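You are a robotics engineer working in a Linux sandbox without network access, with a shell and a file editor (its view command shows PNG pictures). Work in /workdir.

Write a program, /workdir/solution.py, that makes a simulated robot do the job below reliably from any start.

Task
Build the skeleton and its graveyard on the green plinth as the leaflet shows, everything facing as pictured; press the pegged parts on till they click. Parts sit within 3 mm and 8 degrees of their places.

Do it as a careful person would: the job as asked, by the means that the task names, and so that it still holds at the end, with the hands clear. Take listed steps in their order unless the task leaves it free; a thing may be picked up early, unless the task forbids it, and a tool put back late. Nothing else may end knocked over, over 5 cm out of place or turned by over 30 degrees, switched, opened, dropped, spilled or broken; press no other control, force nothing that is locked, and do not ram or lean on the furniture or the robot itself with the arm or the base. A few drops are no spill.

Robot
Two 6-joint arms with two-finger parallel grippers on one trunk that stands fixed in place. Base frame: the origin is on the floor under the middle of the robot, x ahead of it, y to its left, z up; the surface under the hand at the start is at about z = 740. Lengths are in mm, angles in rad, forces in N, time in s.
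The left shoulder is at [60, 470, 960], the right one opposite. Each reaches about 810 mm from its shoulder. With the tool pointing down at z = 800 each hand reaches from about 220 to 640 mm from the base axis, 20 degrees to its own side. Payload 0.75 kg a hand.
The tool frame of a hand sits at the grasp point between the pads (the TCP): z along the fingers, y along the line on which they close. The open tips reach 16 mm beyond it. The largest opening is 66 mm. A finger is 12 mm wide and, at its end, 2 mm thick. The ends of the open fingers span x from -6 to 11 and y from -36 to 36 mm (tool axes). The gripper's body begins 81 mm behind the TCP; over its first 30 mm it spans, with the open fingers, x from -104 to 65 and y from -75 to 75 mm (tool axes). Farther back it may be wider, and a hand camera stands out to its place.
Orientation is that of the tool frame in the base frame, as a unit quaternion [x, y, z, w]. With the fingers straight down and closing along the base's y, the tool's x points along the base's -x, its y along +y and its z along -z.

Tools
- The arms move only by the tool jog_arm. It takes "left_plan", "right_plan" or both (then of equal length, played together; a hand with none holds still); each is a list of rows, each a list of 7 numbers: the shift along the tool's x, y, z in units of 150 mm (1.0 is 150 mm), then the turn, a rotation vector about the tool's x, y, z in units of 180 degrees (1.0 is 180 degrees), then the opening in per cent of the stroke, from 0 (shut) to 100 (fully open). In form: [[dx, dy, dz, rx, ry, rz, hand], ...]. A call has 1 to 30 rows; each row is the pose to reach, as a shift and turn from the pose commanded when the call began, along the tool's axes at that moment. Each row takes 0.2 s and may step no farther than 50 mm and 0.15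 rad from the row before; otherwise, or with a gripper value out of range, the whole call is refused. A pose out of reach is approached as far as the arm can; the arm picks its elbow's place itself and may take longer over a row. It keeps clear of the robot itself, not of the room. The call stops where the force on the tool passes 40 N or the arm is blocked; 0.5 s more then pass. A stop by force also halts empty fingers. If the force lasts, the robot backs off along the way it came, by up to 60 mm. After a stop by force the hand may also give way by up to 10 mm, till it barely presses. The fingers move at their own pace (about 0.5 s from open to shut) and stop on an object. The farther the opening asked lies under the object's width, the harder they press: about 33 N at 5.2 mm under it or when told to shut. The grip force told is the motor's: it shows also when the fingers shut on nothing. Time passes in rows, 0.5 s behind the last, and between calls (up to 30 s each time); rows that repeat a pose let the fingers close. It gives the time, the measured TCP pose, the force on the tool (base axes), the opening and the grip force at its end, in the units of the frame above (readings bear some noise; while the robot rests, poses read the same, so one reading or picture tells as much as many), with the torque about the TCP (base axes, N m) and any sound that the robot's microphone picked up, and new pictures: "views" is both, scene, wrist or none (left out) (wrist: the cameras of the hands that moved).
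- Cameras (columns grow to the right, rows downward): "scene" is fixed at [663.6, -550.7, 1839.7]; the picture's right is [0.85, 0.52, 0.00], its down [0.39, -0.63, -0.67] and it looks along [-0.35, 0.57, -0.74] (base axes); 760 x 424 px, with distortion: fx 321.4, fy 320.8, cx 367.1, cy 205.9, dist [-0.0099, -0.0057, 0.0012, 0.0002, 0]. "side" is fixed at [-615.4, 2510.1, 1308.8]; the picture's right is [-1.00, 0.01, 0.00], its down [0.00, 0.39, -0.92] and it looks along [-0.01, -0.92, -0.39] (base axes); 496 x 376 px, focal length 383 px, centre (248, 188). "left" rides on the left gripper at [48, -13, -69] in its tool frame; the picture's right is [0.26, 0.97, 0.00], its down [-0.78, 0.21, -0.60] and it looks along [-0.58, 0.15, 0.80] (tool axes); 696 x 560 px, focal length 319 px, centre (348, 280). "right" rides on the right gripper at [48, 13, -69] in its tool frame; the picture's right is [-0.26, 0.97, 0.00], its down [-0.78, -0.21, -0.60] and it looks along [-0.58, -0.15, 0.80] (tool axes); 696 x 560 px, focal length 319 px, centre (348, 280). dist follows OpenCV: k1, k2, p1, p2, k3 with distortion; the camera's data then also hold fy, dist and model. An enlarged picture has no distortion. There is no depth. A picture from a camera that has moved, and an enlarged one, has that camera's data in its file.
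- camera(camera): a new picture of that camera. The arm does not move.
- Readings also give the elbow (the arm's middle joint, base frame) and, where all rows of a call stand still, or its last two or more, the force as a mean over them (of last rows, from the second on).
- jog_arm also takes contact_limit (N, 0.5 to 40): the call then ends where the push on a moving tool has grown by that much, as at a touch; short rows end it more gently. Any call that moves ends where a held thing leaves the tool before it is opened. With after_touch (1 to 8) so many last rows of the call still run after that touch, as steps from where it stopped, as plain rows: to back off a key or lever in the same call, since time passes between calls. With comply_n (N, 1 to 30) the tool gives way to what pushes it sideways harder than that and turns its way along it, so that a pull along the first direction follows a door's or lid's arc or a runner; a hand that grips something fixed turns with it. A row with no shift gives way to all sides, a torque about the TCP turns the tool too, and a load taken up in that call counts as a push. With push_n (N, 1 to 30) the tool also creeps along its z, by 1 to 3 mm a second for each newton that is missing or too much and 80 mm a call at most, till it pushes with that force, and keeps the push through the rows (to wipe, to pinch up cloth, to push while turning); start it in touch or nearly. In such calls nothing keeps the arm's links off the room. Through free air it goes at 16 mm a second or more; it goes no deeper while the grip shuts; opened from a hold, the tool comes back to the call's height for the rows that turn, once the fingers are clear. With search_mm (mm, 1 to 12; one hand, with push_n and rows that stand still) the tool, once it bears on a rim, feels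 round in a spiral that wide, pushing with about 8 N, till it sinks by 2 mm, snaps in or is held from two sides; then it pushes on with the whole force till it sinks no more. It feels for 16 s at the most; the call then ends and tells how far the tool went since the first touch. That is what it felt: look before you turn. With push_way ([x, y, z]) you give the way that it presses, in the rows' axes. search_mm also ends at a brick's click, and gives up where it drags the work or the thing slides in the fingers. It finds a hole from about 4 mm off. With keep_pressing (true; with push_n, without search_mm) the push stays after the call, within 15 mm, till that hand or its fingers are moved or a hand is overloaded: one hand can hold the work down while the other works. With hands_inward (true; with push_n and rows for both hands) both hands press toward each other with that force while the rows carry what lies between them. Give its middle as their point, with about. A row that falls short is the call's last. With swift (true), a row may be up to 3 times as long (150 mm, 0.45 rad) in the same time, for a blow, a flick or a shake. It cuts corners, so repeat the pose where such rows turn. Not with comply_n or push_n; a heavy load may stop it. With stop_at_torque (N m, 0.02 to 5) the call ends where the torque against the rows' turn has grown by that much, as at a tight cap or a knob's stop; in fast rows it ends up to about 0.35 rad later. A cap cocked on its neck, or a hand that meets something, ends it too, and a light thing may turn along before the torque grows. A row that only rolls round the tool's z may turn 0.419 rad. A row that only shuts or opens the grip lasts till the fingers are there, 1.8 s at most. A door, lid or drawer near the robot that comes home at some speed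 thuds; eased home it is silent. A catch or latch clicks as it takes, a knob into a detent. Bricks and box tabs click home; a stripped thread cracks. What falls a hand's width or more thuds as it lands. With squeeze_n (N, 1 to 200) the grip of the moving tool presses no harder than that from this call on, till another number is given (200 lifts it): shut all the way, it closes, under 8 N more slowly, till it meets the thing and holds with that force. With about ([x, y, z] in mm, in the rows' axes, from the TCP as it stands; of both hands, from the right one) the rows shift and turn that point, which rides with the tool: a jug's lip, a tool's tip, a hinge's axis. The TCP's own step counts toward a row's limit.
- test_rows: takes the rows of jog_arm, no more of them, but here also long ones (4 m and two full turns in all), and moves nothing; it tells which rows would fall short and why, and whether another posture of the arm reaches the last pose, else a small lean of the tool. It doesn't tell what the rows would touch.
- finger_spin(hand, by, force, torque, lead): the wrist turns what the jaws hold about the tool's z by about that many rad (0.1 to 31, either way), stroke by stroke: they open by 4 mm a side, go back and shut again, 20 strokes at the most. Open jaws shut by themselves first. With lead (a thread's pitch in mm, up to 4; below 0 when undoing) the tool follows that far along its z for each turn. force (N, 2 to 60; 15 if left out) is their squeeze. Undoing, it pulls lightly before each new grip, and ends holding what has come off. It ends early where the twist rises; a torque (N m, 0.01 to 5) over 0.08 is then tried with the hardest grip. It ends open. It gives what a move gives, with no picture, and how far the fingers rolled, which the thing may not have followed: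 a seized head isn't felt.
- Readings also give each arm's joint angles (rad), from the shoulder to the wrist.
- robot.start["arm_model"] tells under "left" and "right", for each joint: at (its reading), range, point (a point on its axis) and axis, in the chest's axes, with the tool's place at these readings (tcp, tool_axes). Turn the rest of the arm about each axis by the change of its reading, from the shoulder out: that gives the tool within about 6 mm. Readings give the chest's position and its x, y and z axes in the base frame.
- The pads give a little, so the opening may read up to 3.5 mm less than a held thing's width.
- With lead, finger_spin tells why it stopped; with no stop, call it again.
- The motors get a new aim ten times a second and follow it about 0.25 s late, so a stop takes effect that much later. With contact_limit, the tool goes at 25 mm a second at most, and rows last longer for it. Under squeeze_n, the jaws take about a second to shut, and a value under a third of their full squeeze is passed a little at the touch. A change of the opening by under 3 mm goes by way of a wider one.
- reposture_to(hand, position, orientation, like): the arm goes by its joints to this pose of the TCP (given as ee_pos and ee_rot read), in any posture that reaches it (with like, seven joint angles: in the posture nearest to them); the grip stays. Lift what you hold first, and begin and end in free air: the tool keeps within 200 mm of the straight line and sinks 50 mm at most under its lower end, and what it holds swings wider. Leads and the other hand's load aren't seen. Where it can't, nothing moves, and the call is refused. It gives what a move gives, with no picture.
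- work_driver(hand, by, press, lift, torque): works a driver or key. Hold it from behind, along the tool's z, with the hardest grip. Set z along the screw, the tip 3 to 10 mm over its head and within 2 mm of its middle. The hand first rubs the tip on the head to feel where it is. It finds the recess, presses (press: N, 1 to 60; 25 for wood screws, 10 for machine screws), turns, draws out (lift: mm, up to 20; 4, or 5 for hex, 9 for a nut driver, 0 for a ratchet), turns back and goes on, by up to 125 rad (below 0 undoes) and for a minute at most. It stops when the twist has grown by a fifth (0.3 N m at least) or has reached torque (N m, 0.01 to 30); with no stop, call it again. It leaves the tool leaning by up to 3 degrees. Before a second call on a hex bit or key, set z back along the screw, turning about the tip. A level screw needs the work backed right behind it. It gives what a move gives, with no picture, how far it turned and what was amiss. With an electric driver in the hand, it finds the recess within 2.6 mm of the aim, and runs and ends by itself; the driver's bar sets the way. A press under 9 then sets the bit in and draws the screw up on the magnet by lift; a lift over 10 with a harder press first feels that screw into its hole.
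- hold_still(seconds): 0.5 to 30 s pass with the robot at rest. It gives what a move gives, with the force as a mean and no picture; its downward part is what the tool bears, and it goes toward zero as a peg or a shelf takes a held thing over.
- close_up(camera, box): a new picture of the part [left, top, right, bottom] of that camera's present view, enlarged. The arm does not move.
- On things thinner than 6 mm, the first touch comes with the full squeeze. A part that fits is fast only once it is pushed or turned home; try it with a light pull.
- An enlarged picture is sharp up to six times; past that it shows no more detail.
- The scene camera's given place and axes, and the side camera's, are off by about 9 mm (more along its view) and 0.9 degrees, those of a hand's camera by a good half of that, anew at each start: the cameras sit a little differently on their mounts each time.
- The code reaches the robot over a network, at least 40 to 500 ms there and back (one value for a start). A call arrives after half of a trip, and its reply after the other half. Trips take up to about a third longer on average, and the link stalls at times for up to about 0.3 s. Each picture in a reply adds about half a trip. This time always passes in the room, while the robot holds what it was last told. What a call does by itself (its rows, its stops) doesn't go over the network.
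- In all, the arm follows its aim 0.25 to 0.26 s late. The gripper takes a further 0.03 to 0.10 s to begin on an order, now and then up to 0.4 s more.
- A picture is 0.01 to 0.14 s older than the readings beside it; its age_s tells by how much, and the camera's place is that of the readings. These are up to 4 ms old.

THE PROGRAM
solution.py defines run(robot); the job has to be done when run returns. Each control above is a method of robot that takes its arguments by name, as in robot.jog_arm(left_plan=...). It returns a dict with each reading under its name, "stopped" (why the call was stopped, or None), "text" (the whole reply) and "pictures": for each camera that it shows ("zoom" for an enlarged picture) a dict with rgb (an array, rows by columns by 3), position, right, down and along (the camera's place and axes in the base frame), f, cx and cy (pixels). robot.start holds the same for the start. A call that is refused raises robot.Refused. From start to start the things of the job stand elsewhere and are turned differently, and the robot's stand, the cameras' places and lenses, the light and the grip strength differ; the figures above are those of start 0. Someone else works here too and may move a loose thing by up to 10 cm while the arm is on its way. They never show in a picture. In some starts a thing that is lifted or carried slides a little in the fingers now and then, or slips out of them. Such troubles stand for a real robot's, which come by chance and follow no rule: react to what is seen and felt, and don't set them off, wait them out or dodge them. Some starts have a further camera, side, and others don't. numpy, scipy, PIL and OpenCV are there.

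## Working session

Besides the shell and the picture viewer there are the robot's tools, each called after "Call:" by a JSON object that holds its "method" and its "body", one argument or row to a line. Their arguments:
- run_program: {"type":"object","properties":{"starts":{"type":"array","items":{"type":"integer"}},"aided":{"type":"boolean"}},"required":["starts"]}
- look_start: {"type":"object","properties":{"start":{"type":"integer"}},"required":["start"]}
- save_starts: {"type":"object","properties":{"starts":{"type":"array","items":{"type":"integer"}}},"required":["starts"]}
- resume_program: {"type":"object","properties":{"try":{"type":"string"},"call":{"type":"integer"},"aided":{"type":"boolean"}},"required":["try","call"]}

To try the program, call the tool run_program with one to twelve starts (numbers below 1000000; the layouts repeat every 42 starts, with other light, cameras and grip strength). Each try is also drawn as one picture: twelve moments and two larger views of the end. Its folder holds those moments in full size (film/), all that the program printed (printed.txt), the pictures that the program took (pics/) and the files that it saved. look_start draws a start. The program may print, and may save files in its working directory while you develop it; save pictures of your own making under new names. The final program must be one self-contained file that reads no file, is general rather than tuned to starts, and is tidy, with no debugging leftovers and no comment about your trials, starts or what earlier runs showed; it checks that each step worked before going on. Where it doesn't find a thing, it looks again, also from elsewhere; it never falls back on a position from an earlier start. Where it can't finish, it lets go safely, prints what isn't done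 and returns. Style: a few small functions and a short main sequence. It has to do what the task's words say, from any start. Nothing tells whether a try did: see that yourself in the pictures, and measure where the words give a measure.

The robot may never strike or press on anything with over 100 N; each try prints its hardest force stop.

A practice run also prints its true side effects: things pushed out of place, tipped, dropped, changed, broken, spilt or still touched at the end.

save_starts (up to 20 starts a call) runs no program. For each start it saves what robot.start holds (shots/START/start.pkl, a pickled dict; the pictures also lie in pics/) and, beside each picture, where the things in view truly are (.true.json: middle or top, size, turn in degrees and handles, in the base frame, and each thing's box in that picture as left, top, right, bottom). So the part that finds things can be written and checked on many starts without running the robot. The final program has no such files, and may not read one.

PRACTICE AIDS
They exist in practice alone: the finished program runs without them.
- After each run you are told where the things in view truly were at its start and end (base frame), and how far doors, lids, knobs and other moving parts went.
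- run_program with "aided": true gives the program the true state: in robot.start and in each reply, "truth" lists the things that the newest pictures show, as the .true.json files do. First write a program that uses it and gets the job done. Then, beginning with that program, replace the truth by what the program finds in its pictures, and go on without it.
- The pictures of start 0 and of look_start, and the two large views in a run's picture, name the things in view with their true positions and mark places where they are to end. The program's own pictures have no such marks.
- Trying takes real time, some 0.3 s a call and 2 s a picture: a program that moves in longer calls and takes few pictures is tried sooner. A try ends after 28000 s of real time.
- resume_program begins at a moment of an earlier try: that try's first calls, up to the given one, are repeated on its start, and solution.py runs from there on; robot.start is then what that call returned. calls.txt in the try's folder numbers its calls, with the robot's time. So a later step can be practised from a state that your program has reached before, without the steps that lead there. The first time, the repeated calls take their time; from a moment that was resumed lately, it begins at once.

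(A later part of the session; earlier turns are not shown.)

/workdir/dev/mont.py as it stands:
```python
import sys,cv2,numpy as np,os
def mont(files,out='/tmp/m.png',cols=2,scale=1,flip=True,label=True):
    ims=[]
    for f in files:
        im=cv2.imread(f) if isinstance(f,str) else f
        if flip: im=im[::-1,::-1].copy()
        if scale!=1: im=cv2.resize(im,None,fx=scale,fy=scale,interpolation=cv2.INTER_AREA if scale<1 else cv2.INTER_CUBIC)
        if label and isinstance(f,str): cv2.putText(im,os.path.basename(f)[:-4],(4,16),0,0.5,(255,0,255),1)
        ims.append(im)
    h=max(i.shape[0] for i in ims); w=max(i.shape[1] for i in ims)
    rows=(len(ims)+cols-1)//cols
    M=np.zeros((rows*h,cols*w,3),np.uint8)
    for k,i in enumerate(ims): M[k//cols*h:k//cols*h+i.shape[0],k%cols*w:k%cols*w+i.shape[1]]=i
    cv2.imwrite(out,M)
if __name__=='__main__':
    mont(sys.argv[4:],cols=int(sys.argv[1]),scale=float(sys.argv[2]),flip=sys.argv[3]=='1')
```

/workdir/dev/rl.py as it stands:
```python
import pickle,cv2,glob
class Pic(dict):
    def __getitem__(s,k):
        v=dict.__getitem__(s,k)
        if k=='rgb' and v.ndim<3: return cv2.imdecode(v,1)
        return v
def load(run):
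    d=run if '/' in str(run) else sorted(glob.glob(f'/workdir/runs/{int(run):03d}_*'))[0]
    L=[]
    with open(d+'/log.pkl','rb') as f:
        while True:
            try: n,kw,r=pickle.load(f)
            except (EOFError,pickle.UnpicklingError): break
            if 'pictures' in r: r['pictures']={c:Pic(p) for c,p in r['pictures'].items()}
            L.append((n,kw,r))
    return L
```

```bash
cd /workdir; cat src/h_hands.py
```

```text
# ---------------------------------------------------------------- taking and setting down

def locate(table, arm, thing):
    """Measures where a thing that rests on the table is, with all that it bears."""
    borne = table.borne_by(thing)
    view = close_look(arm, np.concatenate([part.corners for part in borne]), 60)
    if thing.name in TOPS:
        fit = track(view, joined(borne, thing.T), thing.T, 25, STANDING, table.others(*borne))
    else:
        fit = recognise(table, view, thing, thing.turned(thing.T), 25)
    log('  locate', thing.name, fit.score, fit.length / thing.shape.radius, twist(inv(thing.T) @ fit.T) * D)
    arm.robot.note('fit', name=thing.name, T=fit.T)  # DEV
    if fit.score < 0.45 or fit.length < 2 * thing.shape.radius:
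        raise Lost(thing)
    thing.put(rested(table, view, thing, fit.T))


def locate_held(arm, part):
    """Measures where the part that the other hand holds is."""
    giver, view = arm.other, close_look(arm, part.corners, 40)
    swung = [giver.tool @ pose(PAD, Y * angle) @ pose(-PAD) @ part.place for angle in rad(np.arange(-24, 25, 8))]
    fit = search(view, part.shape, swung, 15, TUMBLED, [hand(giver.tool, giver.width + 3)], view.camera[:3, :2].T, keep=10, blur=5)[0]
    log('  locate held', part.name, fit.score, fit.length / part.shape.radius, twist(inv(part.T) @ fit.T) * D)
    arm.robot.note('fit', name=part.name, T=fit.T)  # DEV
    if fit.score < 0.35:
        raise Lost(part)
    part.put(inv(giver.tool) @ fit.T, giver)


def sighted(table, arm, part, T):
    """The part's pose as the hand's camera sees it, near T."""
    things = [*table.others(part), hand(arm.other.tool, arm.other.width + 3)]
    things = [Thing(other.shape, T @ inv(part.T) @ other.T) for other in things]
    view = close_look(arm, apply(T, part.shape.corners), 18)
    fit = search(view, part.shape, [T], 4, STANDING if upright(T) else (4, 4, 4, 0.03, 0.03, 0.03), things, keep=3, blur=5)[0]
    log('  sighted', part.name, fit.score, twist(inv(T) @ fit.T) * D)
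    arm.robot.note('fit', name=part.name, T=fit.T)  # DEV
    if fit.score < 0.33:
        raise Lost(part)
    return lowered(view, fit.T, (apply(fit.T, part.shape.middle) - part.middle)[2])


def pinched(H, grasp):
    """The part's pose H in the hand, once the pads have centred and squared it."""
    off = twist(pose(-PAD) @ H @ grasp.T @ pose(PAD)) * [1, 0, 1, 0, 1, 0]
    return nudged(pose(PAD), off) @ pose(-PAD) @ inv(grasp.T)


def take(table, part, arm, grasp, goal=None):
    """Grips the part and lifts it a little, or takes it over from the other hand; the goal is a seat that the grasp suits."""
    arm.opening, arm.grasp, arm.goal, planned = grasp.opening, grasp, goal, part.T @ grasp.T
    offered = part.base is arm.other
    arm.travel(planned @ pose(-Z * ((110 if part.name == 'plinth' else 65) + 15 * (table.setbacks % 3))))
    if offered:
        locate_held(arm, part)
    else:
        locate(table, arm, part.stack[-1])
    moved = twist(inv(planned) @ part.T @ grasp.T)
    if norm(moved[:3]) > 18 or norm(moved[3:]) > rad(12):
        raise Trouble(f'the {part.name} stands otherwise than was thought')
    T = sighted(table, arm, part, part.T)
    arm.move(T @ grasp.T @ pose(-Z * 24), 2)
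    T = sighted(table, arm, part, T)
    low = not (offered or upright(T))
    arm.move(raised(T, -1.5 * low) @ grasp.T, 1, pace=10, free=not low)
    H = pinched(inv(arm.tool) @ T, grasp)
    arm.grip(0)
    log('  width', arm.width, grasp.width, twist(H @ grasp.T)[:3])
    if abs(arm.width - grasp.width + 1.5) > 3.5:
        table.shunned.append(planned)
        raise Lost(part)
    arm.held, arm.origin = part, T
    part.put(H, arm)
    if offered:
        let_go(arm.other)
    else:
        arm.move(raised(arm.tool, 8 if part.name == 'plinth' else 18), pace=4, free=False)


def let_go(arm):
    arm.held = None
    arm.grip(min(OPEN, arm.grasp.width + 8))
    arm.move(arm.tool @ pose(-Z * 45), pace=10, free=False)


def low_way(table, arm, goal):
    """Joint readings that carry the held part over the goal, as low as the things on the way allow."""
    part, start = arm.held, level(arm.held.T)
    turn, shift = twist(inv(start) @ goal)[5], goal[:3, 3] - start[:3, 3]
    for height, angle, lag in product((8, 35, 60, 85), (turn, turn - 2 * np.pi * np.sign(turn)), (1, 0.5, 2)):
        shares = eased(max(norm(shift) / 10, abs(angle) / 0.07, 1))
        poses = [pose(shift * s + Z * height) @ start @ pose(turn=Z * angle * s ** lag) @ inv(part.place) for s in [0, *shares]]
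        path = arm.line(arm.tool, poses[0], 8) + [arm.aim(T) for T in poses]
        if (min(slack(arm.side, T) for T in poses) > 0.04 and abs(np.diff(path, axis=0)).max() < 0.5
                and gap(np.concatenate([apply(T, arm.points) for T in poses]), table.others(part)) > 10 and arm.allows(path)):
            log('  low way', height, angle, lag)
            return path


def set_down(table, arm, goal):
    """Puts the held part down on the table at the goal."""
    part = arm.held
    path = low_way(table, arm, goal) if part.name == 'plinth' else None
    if path:
        arm.follow(path, free=False)
    else:
        arm.travel(raised(goal, 14) @ inv(part.place))
    arm.move(raised(goal, 7) @ inv(part.place), 1.5, pace=8)
    arm.move(raised(goal, -2.5) @ inv(part.place), pace=2, free=False)
    log('  set down', twist(inv(goal) @ part.T) * D)
    part.put(goal)
    let_go(arm)


def free_goals(table, part, reserved=()):
    """Goals on the mat, off the part's place: upright and best facing forward if it can stand, and as it lies if it has fallen."""
    forward_facing = [T[:3, 0] for T in part.alike(flat(0, 0, 0, FORWARD))]
    goals = [(T, cost + 1 - max(forward_facing @ T[:3, 0])) for T, cost in table.spots(part, np.eye(4), reserved) if part.name in PEGGED]
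    goals += [(T, cost + 5) for T, cost in table.spots(part, part.T, reserved) if not upright(T)]
    return [(T, cost) for T, cost in goals if apart(part.T, T, 50) > 30]


def ferry(table, part, goals, limit=np.inf):
    """Takes a part to one of the goals on the table; tells whether a hand could."""
    plan = table.plan(part, table_grasps(part), goals, limit) if goals else None
    if plan:
        arm, grasp, goal = plan
        take(table, part, arm, grasp)
        set_down(table, arm, goal)
    return bool(plan)


def make_room(table, part):
    """Takes one of the loose parts away from round a part that no hand can get at."""
    zone = Thing(Shape([drum(170, 170, 0, 80)], step=50), level(part.T))
    loose = [thing for thing in table.others(part) if thing.name in PEGGED and not thing.base and gap(thing.middle[None], [zone]) < 0]
    loose.sort(key=lambda thing: norm(thing.middle - part.middle))
    if not any(ferry(table, thing, free_goals(table, thing, [zone])) for thing in loose):
        raise Trouble(f'no hand can get at the {part.name}')


def hand_over(table, part, seats):
    """Picks a fallen part up and passes it to the other hand, which stands it up or keeps it for its seat; tells whether it could."""
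    stands = part.name in PEGGED
    goals = [T for y in (200, -200) for T, _ in table.spots(part, np.eye(4), near=(330, y))[:8:2]] if stands else seats[:2]
    table.park(*table.arms)
    if part.base in table.arms:
        givers = [Hold(0, part.base, part.base.grasp._replace(T=inv(part.place)), part.T)]
    else:
        givers = table.holds(part, table_grasps(part), [part.T])
    plan = table.plan_handover(part, givers, goals)
    if not plan:
        return False
    giver, taker, meeting = plan
    if not giver.arm.held:
        take(table, part, giver.arm, giver.grasp)
    giver.arm.travel(meeting @ inv(part.place))
    take(table, part, taker.arm, taker.grasp, None if stands else taker.T)
    taker.arm.origin = taker.T
    table.park(giver.arm)
    if stands:
        set_down(table, taker.arm, taker.T)
    return True


# ---------------------------------------------------------------- fitting a part to its seat

def watching_pose(table, watcher, worker, seat, entry):
    """A pose from which the free arm's camera sees the seat well, from another side than the working hand's."""
    things, low, joint = table.others(worker.held), seat @ pose(Z * entry) @ inv(worker.held.place), apply(seat, Z * entry)
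    blocks, busy = [*things, DECK, hand(low, worker.width + 4)], worker.body(raised(low, -entry)) + worker.body(raised(low, 35))
    marks = apply(seat, np.r_[box(16, 16, 2, entry + 2), rim(16, 16, entry + 12)])
    own, ranked = unit(joint - (low @ worker.nominal)[:3, 3]), []
    for distance, slope, azimuth in product((210, 270, 340, 420), rad([45, 60, 72]), rad(np.arange(0, 360, 15))):
        way = slanted(azimuth, slope)
        eye = joint - way * distance
        if norm(eye - SHOULDER[watcher.side]) < 720 and way[1] * watcher.outward < 0.1 and gap(eye[None], [DECK], 40) > 39:
            hidden = np.any([t.shape.hides(apply(inv(t.T), marks), apply(inv(t.T), eye)) for t in blocks], axis=0)
            hidden = hidden.mean() + DECK.shape.hides(apply(inv(DECK.T), marks - Z * 45), apply(inv(DECK.T), eye)).mean() / 3
            tried = sum(way @ other > 0.93 for other in table.tried)
            ranked.append((distance / 200 + 4 * hidden + 3 * (own @ way) ** 2 - slope + 2 * tried, distance, way, azimuth))
    for cost, distance, way, azimuth in sorted(ranked, key=FIRST):
        poses = [tool_looking_at(watcher, joint, distance, way, azimuth + roll) for roll in rad(np.arange(0, 360, 30))]
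        for T in sorted(poses, key=lambda T: abs(joints(watcher.side, T)[[3, 5]]).sum()):
            points = apply(T, hand_points(OPEN))
            if (slack(watcher.side, T) > 0.12 and room(points - Z * 18, things) > 11 and gap(points, things) > 25
                    and elbow_room(T, things) > 20 and room(points, [DECK, *table.neighbours, *table.leaflets]) > 11
                    and gap(watcher.limb(T), busy, 41) > 40 and watcher.way(T, 12)):
                log('  watch', cost, distance, way, joints(watcher.side, T))
                table.tried.append(way)
                return T
    raise Trouble('no hand can watch the seat')


class Fitting:
    """A held part near its seat, as the cameras of both hands see it."""

    def __init__(self, table, arm, base, seat):
        self.table, self.arm, self.watcher, self.part = table, arm, arm.other, arm.held
        self.base, self.seat, self.entry = base, seat, ENTRY[arm.held.name]
        self.built = table.borne_by(base.stack[-1])
        self.bases, self.model, self.inside = {arm: base.T}, joined(self.built, base.T), False

    @property
    def offset(self):
        """The part's pose in the frame of its seat."""
        return inv(self.bases[self.arm] @ self.seat) @ self.part.T

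    @property
    def point(self):
        return self.part.T[:3, 3]

    @property
    def height(self):
        return self.offset[2, 3]

    def within(self, height, aside):
        """Whether the part has clicked, or is so near to its seat."""
        return self.arm.clicked or (-2.5 < self.height < height and norm(self.offset[:2, 3]) < aside)

    def tool_at(self, height):
        return self.bases[self.arm] @ self.seat @ pose(Z * height) @ inv(self.part.place)

    def miss(self, height):
        """The shift, in the base's axes, that brings the part to that height over its seat."""
        return apply(self.bases[self.arm] @ self.seat, Z * height) - self.point

    def hover(self, height):
        if norm(twist(self.offset)[3:]) > rad(1.5) or norm(self.miss(height)) > 7:
            self.arm.move(self.tool_at(height + 1), pace=3)
        for _ in range(4):
            if not -1 < self.height - height < 1.5:
                self.arm.nudge(self.point, self.miss(height), [0, 1, 4])

    def aim(self):
        """Moves sideways till the shoulder alone would lower the part into the mouth of its seat."""
        for k in range(7):
            miss, fall = self.miss(self.entry - 0.5), self.arm.levers(self.point)[:, 1]
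            miss -= fall * miss[2] / fall[2]
            if norm(miss) < 0.5 + 0.08 * k:
                break
            self.arm.nudge(self.point, 0.85 * miss, [0, 4])
        log('    aimed', k, self.offset[:3, 3], norm(miss))

    def dip(self):
        """Lowers the part by the shoulder, with a few newtons at most."""
        arm, lever = self.arm, -self.arm.levers(self.point)[2, 1]
        for force in (0, 4, 6, 8):
            command, lead = arm.command.copy(), max(force * lever / STIFFNESS[1], (self.height - self.entry + 2.5) / lever)
            command[1] = arm.q[1] + arm.bias[1] + arm.band[1] + lead
            arm.ramp(command)
            log('    dip', force, self.offset[:3, 3])
            if self.height < self.entry - 2.2 or arm.clicked:
                break

    def peck(self):
        """One try at the mouth of the seat."""
        self.hover(self.entry + 2.5)
        self.aim()
        self.measure()
        if norm(twist(self.offset)[3:]) < rad(7):
            self.aim()
            self.dip()
            self.inside = self.within(self.entry - 2.2, 3)
            self.measure()

    def press(self):
        """Pushes the part home, a pegged one till it clicks."""
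        arm, pegged = self.arm, self.part.name in PEGGED
        if not arm.clicked:
            arm.nudge(self.point, self.miss(0), [0, 1, 4], free=False)
        for force in (2, 4, 6, 8, 11, 14, 17):
            if arm.clicked or (not pegged and force > 2 and self.height < 0.6) or self.height < -3 or norm(self.offset[:2, 3]) > 4:
                break
            arm.push(self.point, -Z * force)
            log('    press', force, twist(self.offset) * D, arm.force, arm.width)
        arm.push(self.point, 0 * Z)

    def work_in(self):
        """Pecks and presses till the part is home; tells whether it is."""
        for _ in range(5):
            if self.inside:
                self.press()
                self.measure()
                if self.within(1.5, 2):
                    return True
            self.peck()

    def blocks(self, eye, tool):
        """What may hide the work from that hand's camera, apart from the work itself."""
        shift = self.bases[eye] @ inv(self.base.T)
        things = [Thing(thing.shape, shift @ thing.T) for thing in self.table.others(self.part, *self.built)]
        return things + [DECK, hand(tool, self.arm.width + 3)] * (eye is self.watcher)

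    def lock_on(self, eye, radius):
        """Finds the whole work roughly in a wide picture; tells whether it did."""
        guess = self.bases.setdefault(eye, self.bases[self.arm])
        view = close_look(eye, apply(guess, self.model.corners), 10 + radius)
        hidden = self.blocks(eye, self.arm.tool) + [self.part]
        fit = track(view, self.model, guess, radius, (6, 6, 6, 0.02, 0.02, 0.05), hidden, view.camera[:3, :2].T)
        log('  lock', eye.side, fit.score, fit.length, twist(inv(guess) @ fit.T) * D)
        eye.robot.note('fit', name=self.base.name, T=fit.T)  # DEV
        found = fit.score > 0.35 and fit.length > 150
        if found:
            self.bases[eye] = fit.T
        return found

    def measure(self, radius=3):
        """Finds the seat and the held part in the pictures of both hands."""
        arm, part, base = self.arm, self.part, self.base
        loose = np.array([radius / 2] * 3 + [0.015, 0.015, 0.03])
        state = Filter(np.r_[loose, 2, 0.8, 2, 0.02, 0.06, 0.02, loose])

        def poses(x):
            own, far = nudged(self.bases[arm], x), nudged(self.bases[self.watcher], x[12:])
            held = arm.tool @ nudged(pose(PAD), x[6:]) @ pose(-PAD) @ part.place
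            return own, held, far, far @ inv(own) @ held

        def find(view, j, shape, radius, things, floor):
            guess = poses(state.x)[j]
            fit = search(view, shape, [guess], radius, (3, 3, 3, 0.02, 0.02, 0.04), things, axes=view.camera[:3, :2].T, keep=3, blur=5)[0]
            if j == 3 and fit.score < 0.5:
                swung = [poses(state.x + angle * np.eye(18)[10])[j] for angle in rad(np.arange(-30, 31, 6))]
                other = search(view, shape, swung, 12, (3, 3, 3, 0.05, 0.05, 0.05), things, axes=view.camera[:3, :2].T, keep=8, blur=5)[0]
                log('    swung', fit.score, other.score, twist(inv(guess) @ other.T) * D)
                if other.score > max(0.42, fit.score + 0.08):
                    fit, state.P[6:12, 6:12] = other, np.diag([8, 0.8, 8, 0.02, 0.3, 0.02]) ** 2
            good = fit.score > 0.33 and fit.length > 25
            good = good and state.update(lambda x: twist(inv(fit.T) @ poses(x)[j]), fit.noise(view, [floor] * 3 + [0.008] * 3))
            scores.append(f'{fit.score:.2f}' + ('' if good else '!'))  # DEV
            if shape is not self.model: arm.robot.note('fit', j=j, name=part.name if j % 2 else base.name, T=fit.T, guess=guess, back=int(j < 2 and 2 in views))  # DEV
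            return good

        def around(j, shape, k):
            """All that may hide a thing from the camera that poses j and j + 1 are for."""
            now = poses(state.x)
            built = [Thing(thing.shape, now[j] @ inv(base.T) @ thing.T) for thing in self.built if k and thing.shape is not shape]
            return blocks[j] + built + [Thing(part.shape, now[j + 1])] * (shape is not part.shape)

        views, blocks, found = {}, {}, {}
        scores = []  # DEV
        for j, eye in ((0, arm), (2, self.watcher)):
            T, held = poses(state.x)[j:j + 2]
            near = apply(T @ self.seat, box(70, 70, -25, 0))
            views[j], blocks[j] = close_look(eye, np.r_[apply(held, part.shape.corners), near], 6), self.blocks(eye, held @ inv(part.place))
            found[j] = find(views[j], j, self.model, radius, around(j, self.model, 0), 1)
            found[j] |= find(views[j], j, base.shape, 1.5, around(j, base.shape, 1), 0.2)
        for j, reach in ((2, radius + 2), (0, 2)):
            found[j + 1] = find(views[j], j + 1, part.shape, reach, around(j, part.shape, 1), 0.2)
        self.bases[arm], held, self.bases[self.watcher], _ = poses(state.x)
        part.put(inv(arm.tool) @ held, arm)
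        log('  measure', twist(self.offset) * D, 'dH', state.x[6:12] * D, 'dB', state.x[:3], state.x[12:15], *scores)
        if not (found[2] and found[3] and (found[0] or found[1])):
            raise Trouble(f'the {part.name} and its seat cannot be made out')
        if self.height < self.entry:
            arm.listen()
        self.inside = self.within(self.entry - 1.4, 1.6) or self.within(self.entry - 3.5, 3.5)

    def insert(self):
        """Brings the part over its seat and works it in, watched from one side after the other; tells whether it is in."""
        arm, watcher = self.arm, self.watcher
        arm.travel(self.tool_at(self.entry + 35 + 15 * (self.table.setbacks % 3)))
        if not self.lock_on(arm, 25):
            raise Lost(self.base.stack[-1])
        arm.move(self.tool_at(self.entry + 18), 2, pace=10)
        arm.clicked, watcher.opening = False, OPEN
        for _ in range(3):
            try:
                watcher.travel(watching_pose(self.table, watcher, arm, self.base.T @ self.seat, self.entry))
                if self.lock_on(watcher, 25):
                    self.measure(6)
                    if self.work_in():
                        return True
            except Trouble as trouble:
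                log('  TROUBLE in insert:', trouble)
                if arm.emptied or (arm.unsure or watcher.unsure) and not self.inside:
                    raise
                if arm.clicked or arm.unsure or watcher.unsure:
                    return True
        if self.inside:
            arm.move(self.tool_at(2), pace=2, free=False)
            self.press()
        return self.inside

    def check(self, eye):
        """Whether that hand's camera finds the part, let go of, in its seat."""
        self.lock_on(eye, 6)
        T = self.bases[eye] @ self.seat
        view = close_look(eye, np.r_[apply(T, self.part.shape.corners), apply(T, box(70, 70, -25, 0))], 6)
        things = [Thing(thing.shape, self.bases[eye] @ inv(self.base.T) @ thing.T) for thing in self.built]
        hidden = self.blocks(eye, self.arm.tool)
        base = refine(view, self.base.shape, self.bases[eye], STANDING, hidden + [Thing(self.part.shape, T)])
        fit = search(view, self.part.shape, [base.T @ self.seat], 3, (3, 3, 3, 0.02, 0.02, 0.04), hidden + things, view.camera[:3, :2].T, 3, 5)[0]
        off = twist(inv(base.T @ self.seat) @ fit.T)
        across = norm(np.cross(off[:3], unit(apply(inv(T), view.camera[:3, 3]))))
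        log('  check', eye.side, base.score, fit.score, fit.length, across, off * D)
        self.arm.robot.note('placed', name=self.part.name, T=fit.T)  # DEV
        return fit.score > 0.33 and across < 2.5 and norm(off[3:5]) < rad(6)


def fit_in(table, arm, base, seat):
    """Puts the held part into its seat on the base."""
    part, plinth = arm.held, base.stack[-1]
    seats = [inv(base.T) @ T for T in part.alike(base.T @ seat)]
    fitting = Fitting(table, arm, base, min(seats, key=lambda T: norm(twist(inv(arm.goal) @ base.T @ T)[3:])))
    part.seats.append((seat, base))
    if not fitting.insert():
        raise Trouble(f'the {part.name} would not go in')
    part.put(seat, base)
    plinth.put(level(fitting.bases[arm] @ inv(base.T) @ plinth.T))
    let_go(arm)
    if not (fitting.check(arm.other) or fitting.check(arm)):
        raise Lost(part)
```

```bash
cd /workdir; cat src/i_main.py src/y_dev.py dev/logw.py dev/common.py dev/m10.py; cat dev/build.sh; cat dev/fits.py
```

```text
# ---------------------------------------------------------------- the job

def clear_hands(table):
    """Notes what has slipped out of the fingers, opens those that hold nothing, and takes the hands aside."""
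    for arm in table.arms:
        if arm.emptied:
            table.lost.append(arm.held)
            arm.held.put(level(arm.held.T))
            arm.held = None
    for arm in table.arms:
        if not arm.held and not arm.opening:
            let_go(arm)
    table.park(*table.arms)


def put_down_loads(table):
    for arm in table.arms:
        if arm.held:
            set_down(table, arm, table.free_goal(arm))


def recover(table):
    """Gets the hands clear after a trouble, and looks for what was lost."""
    clear_hands(table)
    while table.lost:
        thing = table.lost[0]
        if thing.base in table.arms:
            put_down_loads(table)
        if thing.name in TOPS:
            find_large(table, thing, (view for _, view in tour(table, thing.T[:2, 3], 0.8 * (table.setbacks % 3 - 1))))
        else:
            find_again(table, thing)
        table.lost = [other for other in table.lost if other is not thing]


def insist(table, step, *details):
    """Repeats a step till it tells that it is done."""
    trouble, table.tried, table.shunned, table.setbacks = None, [], [], 0
    for _ in range(16):
        try:
            if trouble:
                recover(table)
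            trouble = None
            if step(table, *details):
                return
        except (Trouble, table.arms[0].robot.Refused) as error:
            log('TROUBLE', repr(error))
            trouble, table.setbacks = error, table.setbacks + 1
            table.lost += error.args if isinstance(error, Lost) else []
    raise trouble or Trouble('the tries ran out')


def bring_plinth(table):
    """Sets the plinth where both hands reach and see it well, after clearing that place."""
    put_down_loads(table)
    plinth, = table.named('plinth')
    holders = [thing for thing in table.things if thing.name in PACKED]
    stations = [flat(max(310, table.mat[0, 0] + 65) + dx, dy, TABLE, FORWARD) for dx in (0, -20) for dy in (0, 20, -20, 40, -40)]
    station = Thing(PLINTH, max(stations, key=lambda T: gap(apply(T, PLINTH.some), holders, 20)))
    off = twist(inv(station.T) @ plinth.T)
    blockers = [thing for thing in table.things if thing.name in PEGGED and gap(thing.corners, [station]) < 15]
    if norm(off[:2]) < 20 and abs(off[5]) < rad(8):
        return True
    if blockers:
        if not any(ferry(table, thing, free_goals(table, thing, [station])) for thing in blockers):
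            make_room(table, blockers[0])
    elif not ferry(table, plinth, [(station.T, 0)]):
        make_room(table, plinth)


def fetch(table, part, seats):
    """Gets the part into a hand that can take it to one of the seats, or at least to a handier place."""
    fallen = not upright(part.base.origin if part.base in table.arms else part.T)
    if fallen and not part.base and ferry(table, part, [goal for goal in free_goals(table, part) if upright(goal[0])], 12):
        return
    if fallen and hand_over(table, part, seats):
        return
    put_down_loads(table)
    limit = 5 if part.name in PEGGED and part not in table.ferried else np.inf
    plan = table.plan(part, [] if fallen else seat_grasps(part), [(T, 0) for T in seats], limit)
    if plan:
        return take(table, part, *plan)
    table.ferried.append(part)
    if table.ferried.count(part) % 3 == 0 or not ferry(table, part, free_goals(table, part)):
        make_room(table, part)


def add_part(table, part, base, seat):
    """Takes the next step toward the part's seat on the base; tells whether it is there."""
    if part.base in table.arms and part.base.goal is not None:
        fit_in(table, part.base, base, seat)
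    elif part.base is not base:
        fetch(table, part, part.alike(base.T @ seat))
    return part.base is base


def build(table, todo):
    insist(table, survey)
    insist(table, bring_plinth)
    while todo:
        name, base, seat = todo[0]
        checkpoint(table, name, todo)  # DEV
        part = next(part for part in table.named(name) if part.stack[-1].name != 'plinth')
        insist(table, add_part, part, table.named(base)[0], seat)
        todo.pop(0)


def run(robot):
    table, todo = Table(robot), list(STEPS)
    try:
        build(table, todo)
    except Exception as error:
        print(f'Stopped by {error!r}. Not built in:', ', '.join(name for name, _, _ in todo))
    for step in (clear_hands, put_down_loads, clear_hands):
        with suppress(Trouble, robot.Refused):
            step(table)


_out = open('out.txt', 'w')
np.set_printoptions(precision=1, suppress=True, linewidth=220)


def log(*a):
    print(*[round(float(x), 2) if isinstance(x, (float, np.floating)) else x for x in a], file=_out, flush=True)


def said(reply):
    return ' | '.join(l for l in reply['text'].split('\n') if l and not l.startswith(('left_', 'right_', 'chest', 'clock')))[:400]

D = np.array([1, 1, 1, 57.3, 57.3, 57.3])
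import pickle as _pk, cv2 as _cv2, time as _time
class Logged:
    """Development wrapper: records every call and reply."""
    def __init__(s,robot):
        s._r=robot; s.start=robot.start; s.Refused=robot.Refused; s._f=open('log.pkl','wb'); s.n=0; s._put('start',{},robot.start)
    def _put(s,name,kw,r):
        q=dict(r); q['pictures']={c:{**p,'rgb':_cv2.imencode('.jpg',p['rgb'],[_cv2.IMWRITE_JPEG_QUALITY,97,_cv2.IMWRITE_JPEG_SAMPLING_FACTOR,_cv2.IMWRITE_JPEG_SAMPLING_FACTOR_444])[1]} for c,p in r.get('pictures',{}).items()}
        _pk.dump((name,kw,q),s._f); s._f.flush()
    def note(s,what,**kw):
        _pk.dump(('note',dict(what=what,**kw),{}),s._f); s._f.flush()
    def __getattr__(s,name):
        def call(**kw):
            if _time.time()-s.t0>4500 and name!='camera': raise KeyboardInterrupt('time')
            r=getattr(s._r,name)(**kw); s.n+=1; s._put(name,kw,r); return r
        return call

def things(reply):
    t = reply['truth']
    return t['things'] if isinstance(t, dict) else t

def true_pose(t):
    return flat(*t['centre'][:2], t['foot_top_z'][0], rad(t['yaw']))

NAMES = {'gravestone': 'gravestone', 'grave cross': 'cross', 'picket fence': 'fence', 'toy candle': 'candle', 'top hat': 'hat', 'leg bone': 'leg', 'graveyard plinth': 'plinth',
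         'arm bone': 'arm', 'backbone': 'backbone', 'pelvis': 'pelvis', 'ribcage': 'ribcage', 'grinning skull': 'skull', 'raven': 'raven', 'grinning pumpkin': 'pumpkin'}

def checkpoint(table, label, todo):
    robot = table.arms[0].robot
    arms = [(a.command, a.bias, a.band, a.unsure, a.opening, a.nominal) for a in table.arms]
    th = [(t.name, t.place, table.things.index(t.base) if t.base else None) for t in table.things]
    cal = table.arms[0].calibration
    robot.note('state', label=label, n=robot.n, state=(cal.x, cal.P, arms, th, table.mat, len(todo)))
    log('=====', label.upper(), 'call', robot.n, 'real', round(_time.time() - robot.t0))

def restore(robot, state):
    x, P, arms, th, mat, left = state
    robot.start['pictures'] = {s: robot.camera(camera=s)['pictures'][s] for s in ('left', 'right')}
    table = Table(robot); table.lay_out(mat)
    cal = table.arms[0].calibration; cal.x, cal.P = x, P
    for a, s in zip(table.arms, arms): a.command, a.bias, a.band, a.unsure, a.opening, a.nominal = s
    table.things = [Part(n, T) for n, T, _ in th]
    for t, (_, _, b) in zip(table.things, th):
        if b is not None: t.base = table.things[b]
    robot.note('cal', x=cal.x, P=cal.P)
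    return table, STEPS[len(STEPS) - left:]

def run(robot):
    import traceback
    global survey, bring_plinth
    robot = Logged(robot); robot.t0 = _time.time()
    robot.n = globals().get('N0', 0)
    if 'STATE' in globals():
        table, todo = restore(robot, STATE)
        survey, bring_plinth = (lambda t: 0), (lambda t: True)
    else:
        table, todo = Table(robot), list(STEPS)
    try:
        build(table, todo)
        table.park(*table.arms)
    except BaseException as e:
        log(traceback.format_exc()); print('FAILED', repr(e))
    print('left', len(todo), 'real', round(_time.time() - robot.t0))
    robot.camera(camera='scene')
#!/bin/bash
# usage: build.sh main.py [run label]
cd /workdir; cat src/[a-y]_*.py dev/logw.py dev/common.py $1 > solution.py
if [ -n "$2" ]; then (cd dev; python - $2 $3 <<'P' >> ../solution.py
import sys,pickle,base64
from rl import load
st=[kw for n,kw,r in load(sys.argv[1]) if n=='note' and kw['what']=='state' and (kw['label']==sys.argv[2] or str(kw['n'])==sys.argv[2])][-1]
print('resume at call',st['n'],file=sys.stderr)
print("N0=%d"%st["n"])
print("import base64\nSTATE=_pk.loads(base64.b64decode(%r))"%base64.b64encode(pickle.dumps(st['state'])))
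P
); fi
python -m py_compile solution.py && rm -rf __pycache__ && wc -l solution.py
from lib import *
def measures(run):
    """All hand pictures of a run, with the notes made after each and the label of the step."""
    Lg=load(run); cal=Calibration()
    base=Lg[0][2]
    if 'left' not in base['pictures']: base['pictures']={s:[r['pictures'][s] for n,kw,r in Lg if n=='camera' and kw['camera']==s][0] for s in('left','right')}
    arms={s:Arm(Dummy(base),s,type("T",(),dict(calibration=cal))) for s in('left','right')}
    out=[]; step='survey'
    class Lazy:
        def __getattr__(s,k):
            if '_v' not in s.__dict__:
                a=s.arm; a.width=s.width; s.__dict__['_v']=a.view(s.pic)
            return getattr(s.__dict__['_v'],k)
    for n,kw,r in Lg:
        if n=='note':
            if kw['what']=='cal': cal.x,cal.P=kw['x'],kw['P']
            if kw['what']=='state':
                step=kw['label']
                for a,s in zip(arms.values(),kw['state'][2]): a.nominal=s[-1]
            if out and kw['what']!='state': out[-1-kw.get('back',0)].notes.append(kw)
        elif 'left_ee_pos' in r:
            for a in arms.values(): a.read(r)
        if n in('camera','close_up') and kw['camera'] in arms:
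            a=arms[kw['camera']]; v=Lazy(); v.arm=a; v.pic=r['pictures'].get('zoom') or r['pictures'][kw['camera']]; v.notes=[]; v.side=a.side; v.q0=a.q; v.width=a.width; v.step=step; v.truth=r.get('truth'); out.append(v)
    return out
def shown(v,lines=True,k=.5,gamma=.8,label=' '):
    im=cv2.resize(bgr(v,gamma,' '),None,fx=k,fy=k,interpolation=cv2.INTER_AREA)
    F=[n for n in v.notes if n['what'] in('fit','placed')]
    if lines:
        for n,c in zip(F,((0,255,255),(255,0,255))): draw(im,v,SHAPES[n['name']],n['T'],c,k,others=[Thing(SHAPES[m['name']],m['T']) for m in F if m is not n])
    im=im[::-1,::-1].copy(); cv2.putText(im,label,(4,14),0,.45,(0,255,0),1)
    return im
if __name__=='__main__':
    # fits.py 033_start2 gravestone [indices]
    ims=[]
    for a in sys.argv[1:]:
        run,step,*idx=a.split(':')
        V=[v for v in measures('/workdir/runs/'+run.replace('_','_start')) if v.step==step]
        if not idx: print(a,[f"{i}{v.side[0]}"+''.join(n['name'][:2] for n in v.notes if 'name' in n) for i,v in enumerate(V)][:60]); continue
        ims+=[shown(V[int(i.strip('r'))],'r' not in i,label=f'{run} {step} {i}') for i in idx[0].split(',')]
    if ims: mont(ims,cols=4,flip=False)
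```

```bash
cd /workdir/dev; export OMP_NUM_THREADS=1; grep -n "SKULL" -A60 ../runs/039_start77/out.txt | cut -c1-220 | head -110; cat lib.py | head -60
```

```text
448:===== SKULL call 1141 real 3693
449-  plan skull left cost 3.51 lean 20.0 20.0 w 49 from [591.  141.7] goal [326.1  -6.8 883.3  -0.   -0.  -90.4]
450-  locate skull 0.55 5.59 [ 0.6 -0.4  2.3 -0.6 -0.3 -3. ]
451-  sighted skull 0.52 [-0.9 -0.6  2.2 -0.6 -0.3  0.8]
452-  sighted skull 0.5 [-1.2 -0.4  1.2 -0.2  0.1 -1.8]
453-  width 49.0 49 [-0.4  0.  -0.8]
454-  lock left 0.64 1316.25 [ 1.9  0.4  0.2  0.1 -0.   0.4]
455-  watch 0.02 210 [-0.4  0.8 -0.5] [ 0.4 -0.7  1.3  1.2  1.5  0.5]
456-  lock right 0.65 3314.81 [-0.7  1.3 -0.6 -0.  -0.1 -0.1]
457-    swung 0.26 0.31 [-0.3  2.9  0.   1.7  0.7  0.3]
458-  measure [ 0.1 -2.1 26.7 -0.8  0.4 -0.2] dH [-1.5 -0.7 -0.2  0.8  0.2  0. ] dB [-0.1  0.1 -0. ] [ 0.2 -0.2 -0.2] 0.60 0.61 0.64 0.72 0.26! 0.34
459-  TROUBLE in insert: the skull and its seat cannot be made out
460-  watch 0.04 210 [ 0.   0.9 -0.5] [ 0.5 -1.1  1.8  1.3  1.1 -0.5]
461-  lock right 0.67 3308.59 [ 0.8 -0.6 -0.4  0.1  0.   0.3]
462-    swung 0.28 0.29 [-10.    1.    3.3   0.9  12.2   1.3]
463-  measure [-0.2 -2.4 26.8 -1.4  0.9 -0.6] dH [-0.2 -0.  -0.2  0.7  0.6  0.2] dB [-0.  -0.1  0.1] [-0.2  0.2 -0.3] 0.61 0.62 0.55 0.70 0.28! 0.38
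464-  TROUBLE in insert: the skull and its seat cannot be made out
465-  watch 0.18 210 [-0.8  0.5 -0.3] [ 0.5 -0.2  0.6  1.3  1.9  1.6]
466-  lock right 0.67 3683.99 [-1.8  0.7  0.9 -0.3  0.1  0.3]
467-    swung 0.31 0.39 [-4.5  0.3  1.8  0.9  6.7  0.9]
468-  measure [-0.3 -1.  28.3 -0.9  1.2 -1. ] dH [-0.8  1.1 -1.4 -0.3  0.3  0.5] dB [ 0.  -0.   0.1] [-0.1 -0.2 -0.2] 0.61 0.63 0.59 0.70 0.31! 0.34
469-  TROUBLE in insert: the skull and its seat cannot be made out
470-TROUBLE Trouble('the skull would not go in')
471-  lock left 0.66 1414.9 [ 1.4  0.5  0.2  0.1 -0.   0.4]
472-  watch 0.3 270 [ 0.4  0.7 -0.5] [ 0.7 -1.7  2.2  1.4  0.5 -0.6]
473-  lock right 0.65 3187.9 [ 0.8  1.2 -2.2  0.1 -0.3 -0.1]
474-    swung 0.27 0.4 [ 11.1   0.6   2.5   1.9 -18.9   0.3]
475-  measure [-2.  -0.  23.8 -0.1  0.7 -0.1] dH [1.  0.1 0.  0.2 0.6 0.2] dB [0.1 0.2 0. ] [-0.2  0.1 -0.2] 0.60 0.60 0.47 0.60 0.27! 0.34
476-  TROUBLE in insert: the skull and its seat cannot be made out
477-  watch 0.22 270 [ 0.9  0.2 -0.3] [ 1.8 -1.3  1.9 -1.3  1.1  2.7]
478-  lock right 0.71 3102.48 [ 0.8 -0.7 -0.5  0.  -0.1  0.6]
479-    swung 0.37 0.4 [ 4.9 -0.2  1.   0.6 -6.7  0.6]
480-  measure [-2.2  0.  24.3 -0.   0.8 -0.3] dH [-0.2  0.  -0.3  0.   0.2  0.3] dB [-0.   0.  -0.2] [ 0.  -0.1  0.1] 0.60 0.63 0.55 0.67 0.37 0.35
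481-    aimed 4 [ 0.7  0.3 10.6] 0.29
482-    swung 0.35 0.37 [ 4.5  1.1 -0.8  0.  -6.8  1.4]
483-  measure [ 0.2  0.6  9.7  0.4 -0.1 -0.1] dH [ 0.6  0.2  0.5 -0.1  0.2  0.1] dB [-0.1 -0.   0.2] [-0.4  0.2  0.1] 0.57 0.60 0.53 0.62 0.35 0.36
484-    aimed 0 [0.2 0.6 9.7] 0.4
485-    dip 0 [1.2 0.9 9.5]
486-    dip 4 [1.7 1.3 9.4]
487-    dip 6 [1.9 1.1 9.3]
488-    dip 8 [3.1 1.5 9.6]
489-    swung 0.33 0.37 [ 11.6  -0.    1.4   0.6 -16.4  -0.4]
490-  measure [ 2.5 -0.1  8.7  0.2 -0.4 -0.4] dH [ 0.3 -0.9  1.   0.5  0.   0.4] dB [ 0.6  0.2 -0.2] [ 0.3  0.2 -0.1] 0.57 0.59 0.52 0.63 0.33! 0.36
491-  TROUBLE in insert: the skull and its seat cannot be made out
492-  watch 1.43 270 [ 0.6  0.4 -0.7] [ 1.7 -1.3  1.7 -1.1  1.1 -0.9]
493-  lock right 0.65 3232.07 [-0.3 -1.1  0.1  0.6 -0.1  0.7]
494-    swung 0.32 0.37 [  9.3   1.5   0.4   0.6 -12.3   1.5]
495-  measure [ 4.4 -0.8  9.1  0.2 -0.1 -0.7] dH [-1.3 -0.7  0.7  0.1  0.1  0.1] dB [-0.3  0.1 -0.6] [-0.4  0.7  0.1] 0.57 0.62 0.52 0.72 0.32! 0.35
496-  TROUBLE in insert: the skull and its seat cannot be made out
497-TROUBLE Trouble('the skull would not go in')
498-  lock left 0.67 1400.29 [ 1.7  0.7 -0.1  0.1 -0.1  0.3]
499-  watch 2.05 210 [-0.4  0.8 -0.5] [ 0.4 -0.6  1.1  1.1  1.6  0.1]
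500-  lock right 0.65 3225.31 [-0.3  1.1  0.2 -0.1 -0.  -0.1]
501-    swung 0.29 0.31 [-2.1  4.2  0.7  0.4 -0.4  0.1]
502-  measure [-0.5  1.9 25.1  0.5 -0.5  0.5] dH [ 1.   1.1 -1.  -0.5 -0.2  0.1] dB [0.1 0.1 0.3] [-0.2 -0.2 -0.4] 0.59 0.59 0.58 0.72 0.29! 0.35
503-  TROUBLE in insert: the skull and its seat cannot be made out
504-  watch 2.06 210 [ 0.   0.9 -0.5] [ 0.5 -1.1  1.8  1.3  1.1 -0.5]
505-  lock right 0.67 3276.19 [ 0.8 -0.5 -0.5  0.1 -0.   0.5]
506-    swung 0.29 0.31 [-21.1  -2.8   7.9  -1.3  30.1   1.8]
507-  measure [-1.   1.4 25.6  0.4 -0.6  0.4] dH [ 0.3 -0.3 -0.6  0.2 -0.  -0. ] dB [-0.  0.  0.] [-0.1  0.1 -0.4] 0.60 0.61 0.55 0.71 0.29! 0.37
508-  TROUBLE in insert: the skull and its seat cannot be made out
import sys,pickle,json,glob,os
sys.path.insert(0,'/workdir/dev')
from rl import load
from mont import mont
for _f in sorted(glob.glob('/workdir/src/[a-x]_*.py')): exec(compile(open(_f).read(),_f,'exec'))
np.set_printoptions(precision=2,suppress=True,linewidth=220)
def log(*a): print(*[round(float(x), 2) if isinstance(x, (float, np.floating)) else x for x in a])
def draw(im,view,shape,T,col=(255,0,255),k=1,org=(0,0),others=()):
    i=outline(view,shape,T,others)[0]; d=shape.tangents[i]*shape.lengths[i,None]*.3
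    for a,b in zip(view.pixel(apply(T,shape.points[i]-d))-org,view.pixel(apply(T,shape.points[i]+d))-org):
        if np.abs(np.r_[a,b]).max()<5000: cv2.line(im,tuple(np.int32(((a+.5)*k-.5)*16)),tuple(np.int32(((b+.5)*k-.5)*16)),col,1,cv2.LINE_AA,4)
    return im
def crop(view,shape,T,size=340,pad=1.25,lines=True,others=(),col=(255,0,255)):
    p=view.pixel(apply(T,shape.corners)); c=(p.min(0)+p.max(0))/2; h=max(np.ptp(p,axis=0).max()*pad/2,10); org=c-h; k=size/2/h
    im=cv2.warpAffine(view.rgb[...,::-1],np.array([[k,0,(.5-org[0])*k-.5],[0,k,(.5-org[1])*k-.5]]),(size,size),flags=cv2.INTER_CUBIC)
    return draw(im,view,shape,T,col,k,org,others) if lines else im
class Dummy:
    def __init__(s,start): s.start=start
def replay(run):
    """Arms with the final calibration of a logged run, and its pictures as (note, side, view)."""
    Lg=load(run); cal=Calibration(); arms={s:Arm(Dummy(Lg[0][2]),s,type("T",(),dict(calibration=cal))) for s in('left','right')}
    for n,kw,r in Lg:
        if n=='note' and kw['what']=='cal': cal.x,cal.P=kw['x'],kw['P']
    out=[]; note=None
    for n,kw,r in Lg:
        if n=='note': note=kw
        elif 'left_ee_pos' in r:
            for a in arms.values(): a.read(r)
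        if n in('camera','close_up') and kw['camera'] in arms:
            a=arms[kw['camera']]; v=a.view(r['pictures'].get('zoom') or r['pictures'][kw['camera']]); v.note=note; v.side=a.side; v.tool=a.tool; v.width=a.width; out.append(v); note=None
    return Lg,cal,arms,out
def ortho(views,z=TABLE,k=1.2,xr=(140,680),yr=(-640,640)):
    xs=np.arange(xr[1],xr[0],-1/k); ys=np.arange(yr[1],yr[0],-1/k)
    P=np.stack(np.broadcast_arrays(xs[:,None],ys[None],z),-1); best=np.zeros(P.shape[:2]); im=np.zeros(P.shape,np.uint8)
    for v in views:
        px=v.pixel(P); d=v.camera[:3,3]-P; q=(d[...,2]/norm(d,axis=2))*v.at(v.free,px)
        c=cv2.remap(v.rgb[...,::-1],px.astype('f'),None,cv2.INTER_LINEAR); m=q>best; im[m]=c[m]; best[m]=q[m]
    return im
def canon(v,T,centre,half,size=400,grid_=True):
    """Re-projects the picture to look straight at the part, part's z upward (or its y, from above)."""
    c=apply(T,centre); eye=v.camera[:3,3]; z=unit(c-eye); up=T[:3,2] if abs(z@T[:3,2])<.97 else T[:3,1]
    x=unit(np.cross(z,up)); y=np.cross(z,x); C=pose(eye); C[:3,:3]=np.c_[x,y,z]; f=size/2/half*norm(c-eye)
    K=lambda f,c:np.array([[f,0,c[0]],[0,f,c[1]],[0,0,1]])
    H=K(f,(size/2-.5,)*2)@C[:3,:3].T@v.camera[:3,:3]@inv(K(v.f,v.centre))
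    w=View(dict(rgb=cv2.warpPerspective(v.rgb,H,(size,size),flags=cv2.INTER_CUBIC),f=f,cx=size/2,cy=size/2),C)
    w.free=cv2.warpPerspective(v.free,H,(size,size),flags=cv2.INTER_NEAREST)
    d=-z@T[:3,:3]; w.label='az%.0f el%.0f'%(np.degrees(np.arctan2(d[1],d[0])),np.degrees(np.arcsin(d[2])))
    return w
def bgr(v,gamma=1,label=None):
    im=((v.rgb[...,::-1]/255.)**gamma*255).astype('u1').copy()
    cv2.putText(im,label or getattr(v,'label',''),(4,14),0,.45,(255,0,255),1); return im

D=np.array([1,1,1,57.3,57.3,57.3])
def state_table(run,label=None,k=-1):
    """The table as it was at a checkpoint, with a robot that allows everything."""
    L=load('/workdir/runs/'+run.replace('_','_start'))
    st=[kw for n,kw,r in L if n=='note' and kw['what']=='state' and label in(None,kw['label'])][k]['state']
    class R(Dummy):
        def camera(s,camera): return {'pictures':{camera:s.start['pictures'][camera]}}
        def note(s,*a,**k): pass
```

```bash
cd /workdir/dev; export OMP_NUM_THREADS=1; rm -f /tmp/m.png; python fits.py 039_77:skull; python fits.py 039_77:skull:0,r0,1,r1,2,r2,3,r3,5,r5,6,r6; ls
```

```text
039_77:skull ['0lsk', '1lsk', '2lsk', '3lri', '4rri', '5lrisk', '6rrisk', '7rri', '8lrisk', '9rrisk', '10rri', '11lrisk', '12rrisk', '13lri', '14rri', '15lrisk', '16rrisk', '17rri', '18lrisk', '19rrisk', '20lrisk', '21rrisk', '22lrisk', '23rrisk', '24rri', '25lrisk', '26rrisk', '27lri', '28rri', '29lrisk', '30rrisk', '31rri', '32lrisk', '33rrisk', '34rri', '35lrisk', '36rrisk', '37lri', '38rri', '39lrisk', '40rrisk', '41rri', '42lrisk', '43rrisk', '44lrisk', '45rrisk', '46rri', '47lrisk', '48rrisk', '49lrisk', '50rrisk', '51lrisk', '52rrisk', '53lri', '54rri', '55lrisk', '56rrisk', '57rri', '58lrisk', '59rrisk']
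_e.py
again.py
base.py
build.sh
bundle.py
cal0.pkl
calls.py
common.py
eps.py
f1.py
f2.py
f3.py
f4.py
f5.py
f6.py
f7.py
fit2.py
fitm.py
fits.py
gather.py
lay.py
lib.py
lint.py
logw.py
m1.py
m10.py
m11.py
m11a.py
m2.py
m3.py
m4.py
m5.py
m6.py
m7.py
m8.py
m9.py
mont.py
ov.py
parts.py
parts0.pkl
parts1.pkl
rect.py
rl.py
show.py
sub.py
t1.py
t10.py
t11.py
t12.py
t13.py
t14.py
t15.py
t16.py
t17.py
t18.py
t19.py
t2.py
t20.py
t21.py
t22.py
t23.py
t24.py
t25.py
t26.py
t27.py
t28.py
t29.py
t3.py
t30.py
t31.py
t32.py
t33.py
t34.py
t35.py
t36.py
t37.py
t38.py
t39.py
t4.py
t40.py
t41.py
t42.py
t43.py
t44.py
t45.py
t46.py
t47.py
t48.py
t49.py
t5.py
t50.py
t51.py
t52.py
t53.py
t54.py
t6.py
t60.py
t7.py
t8.py
t9.py
tr.py
v1.py
vis.py
```

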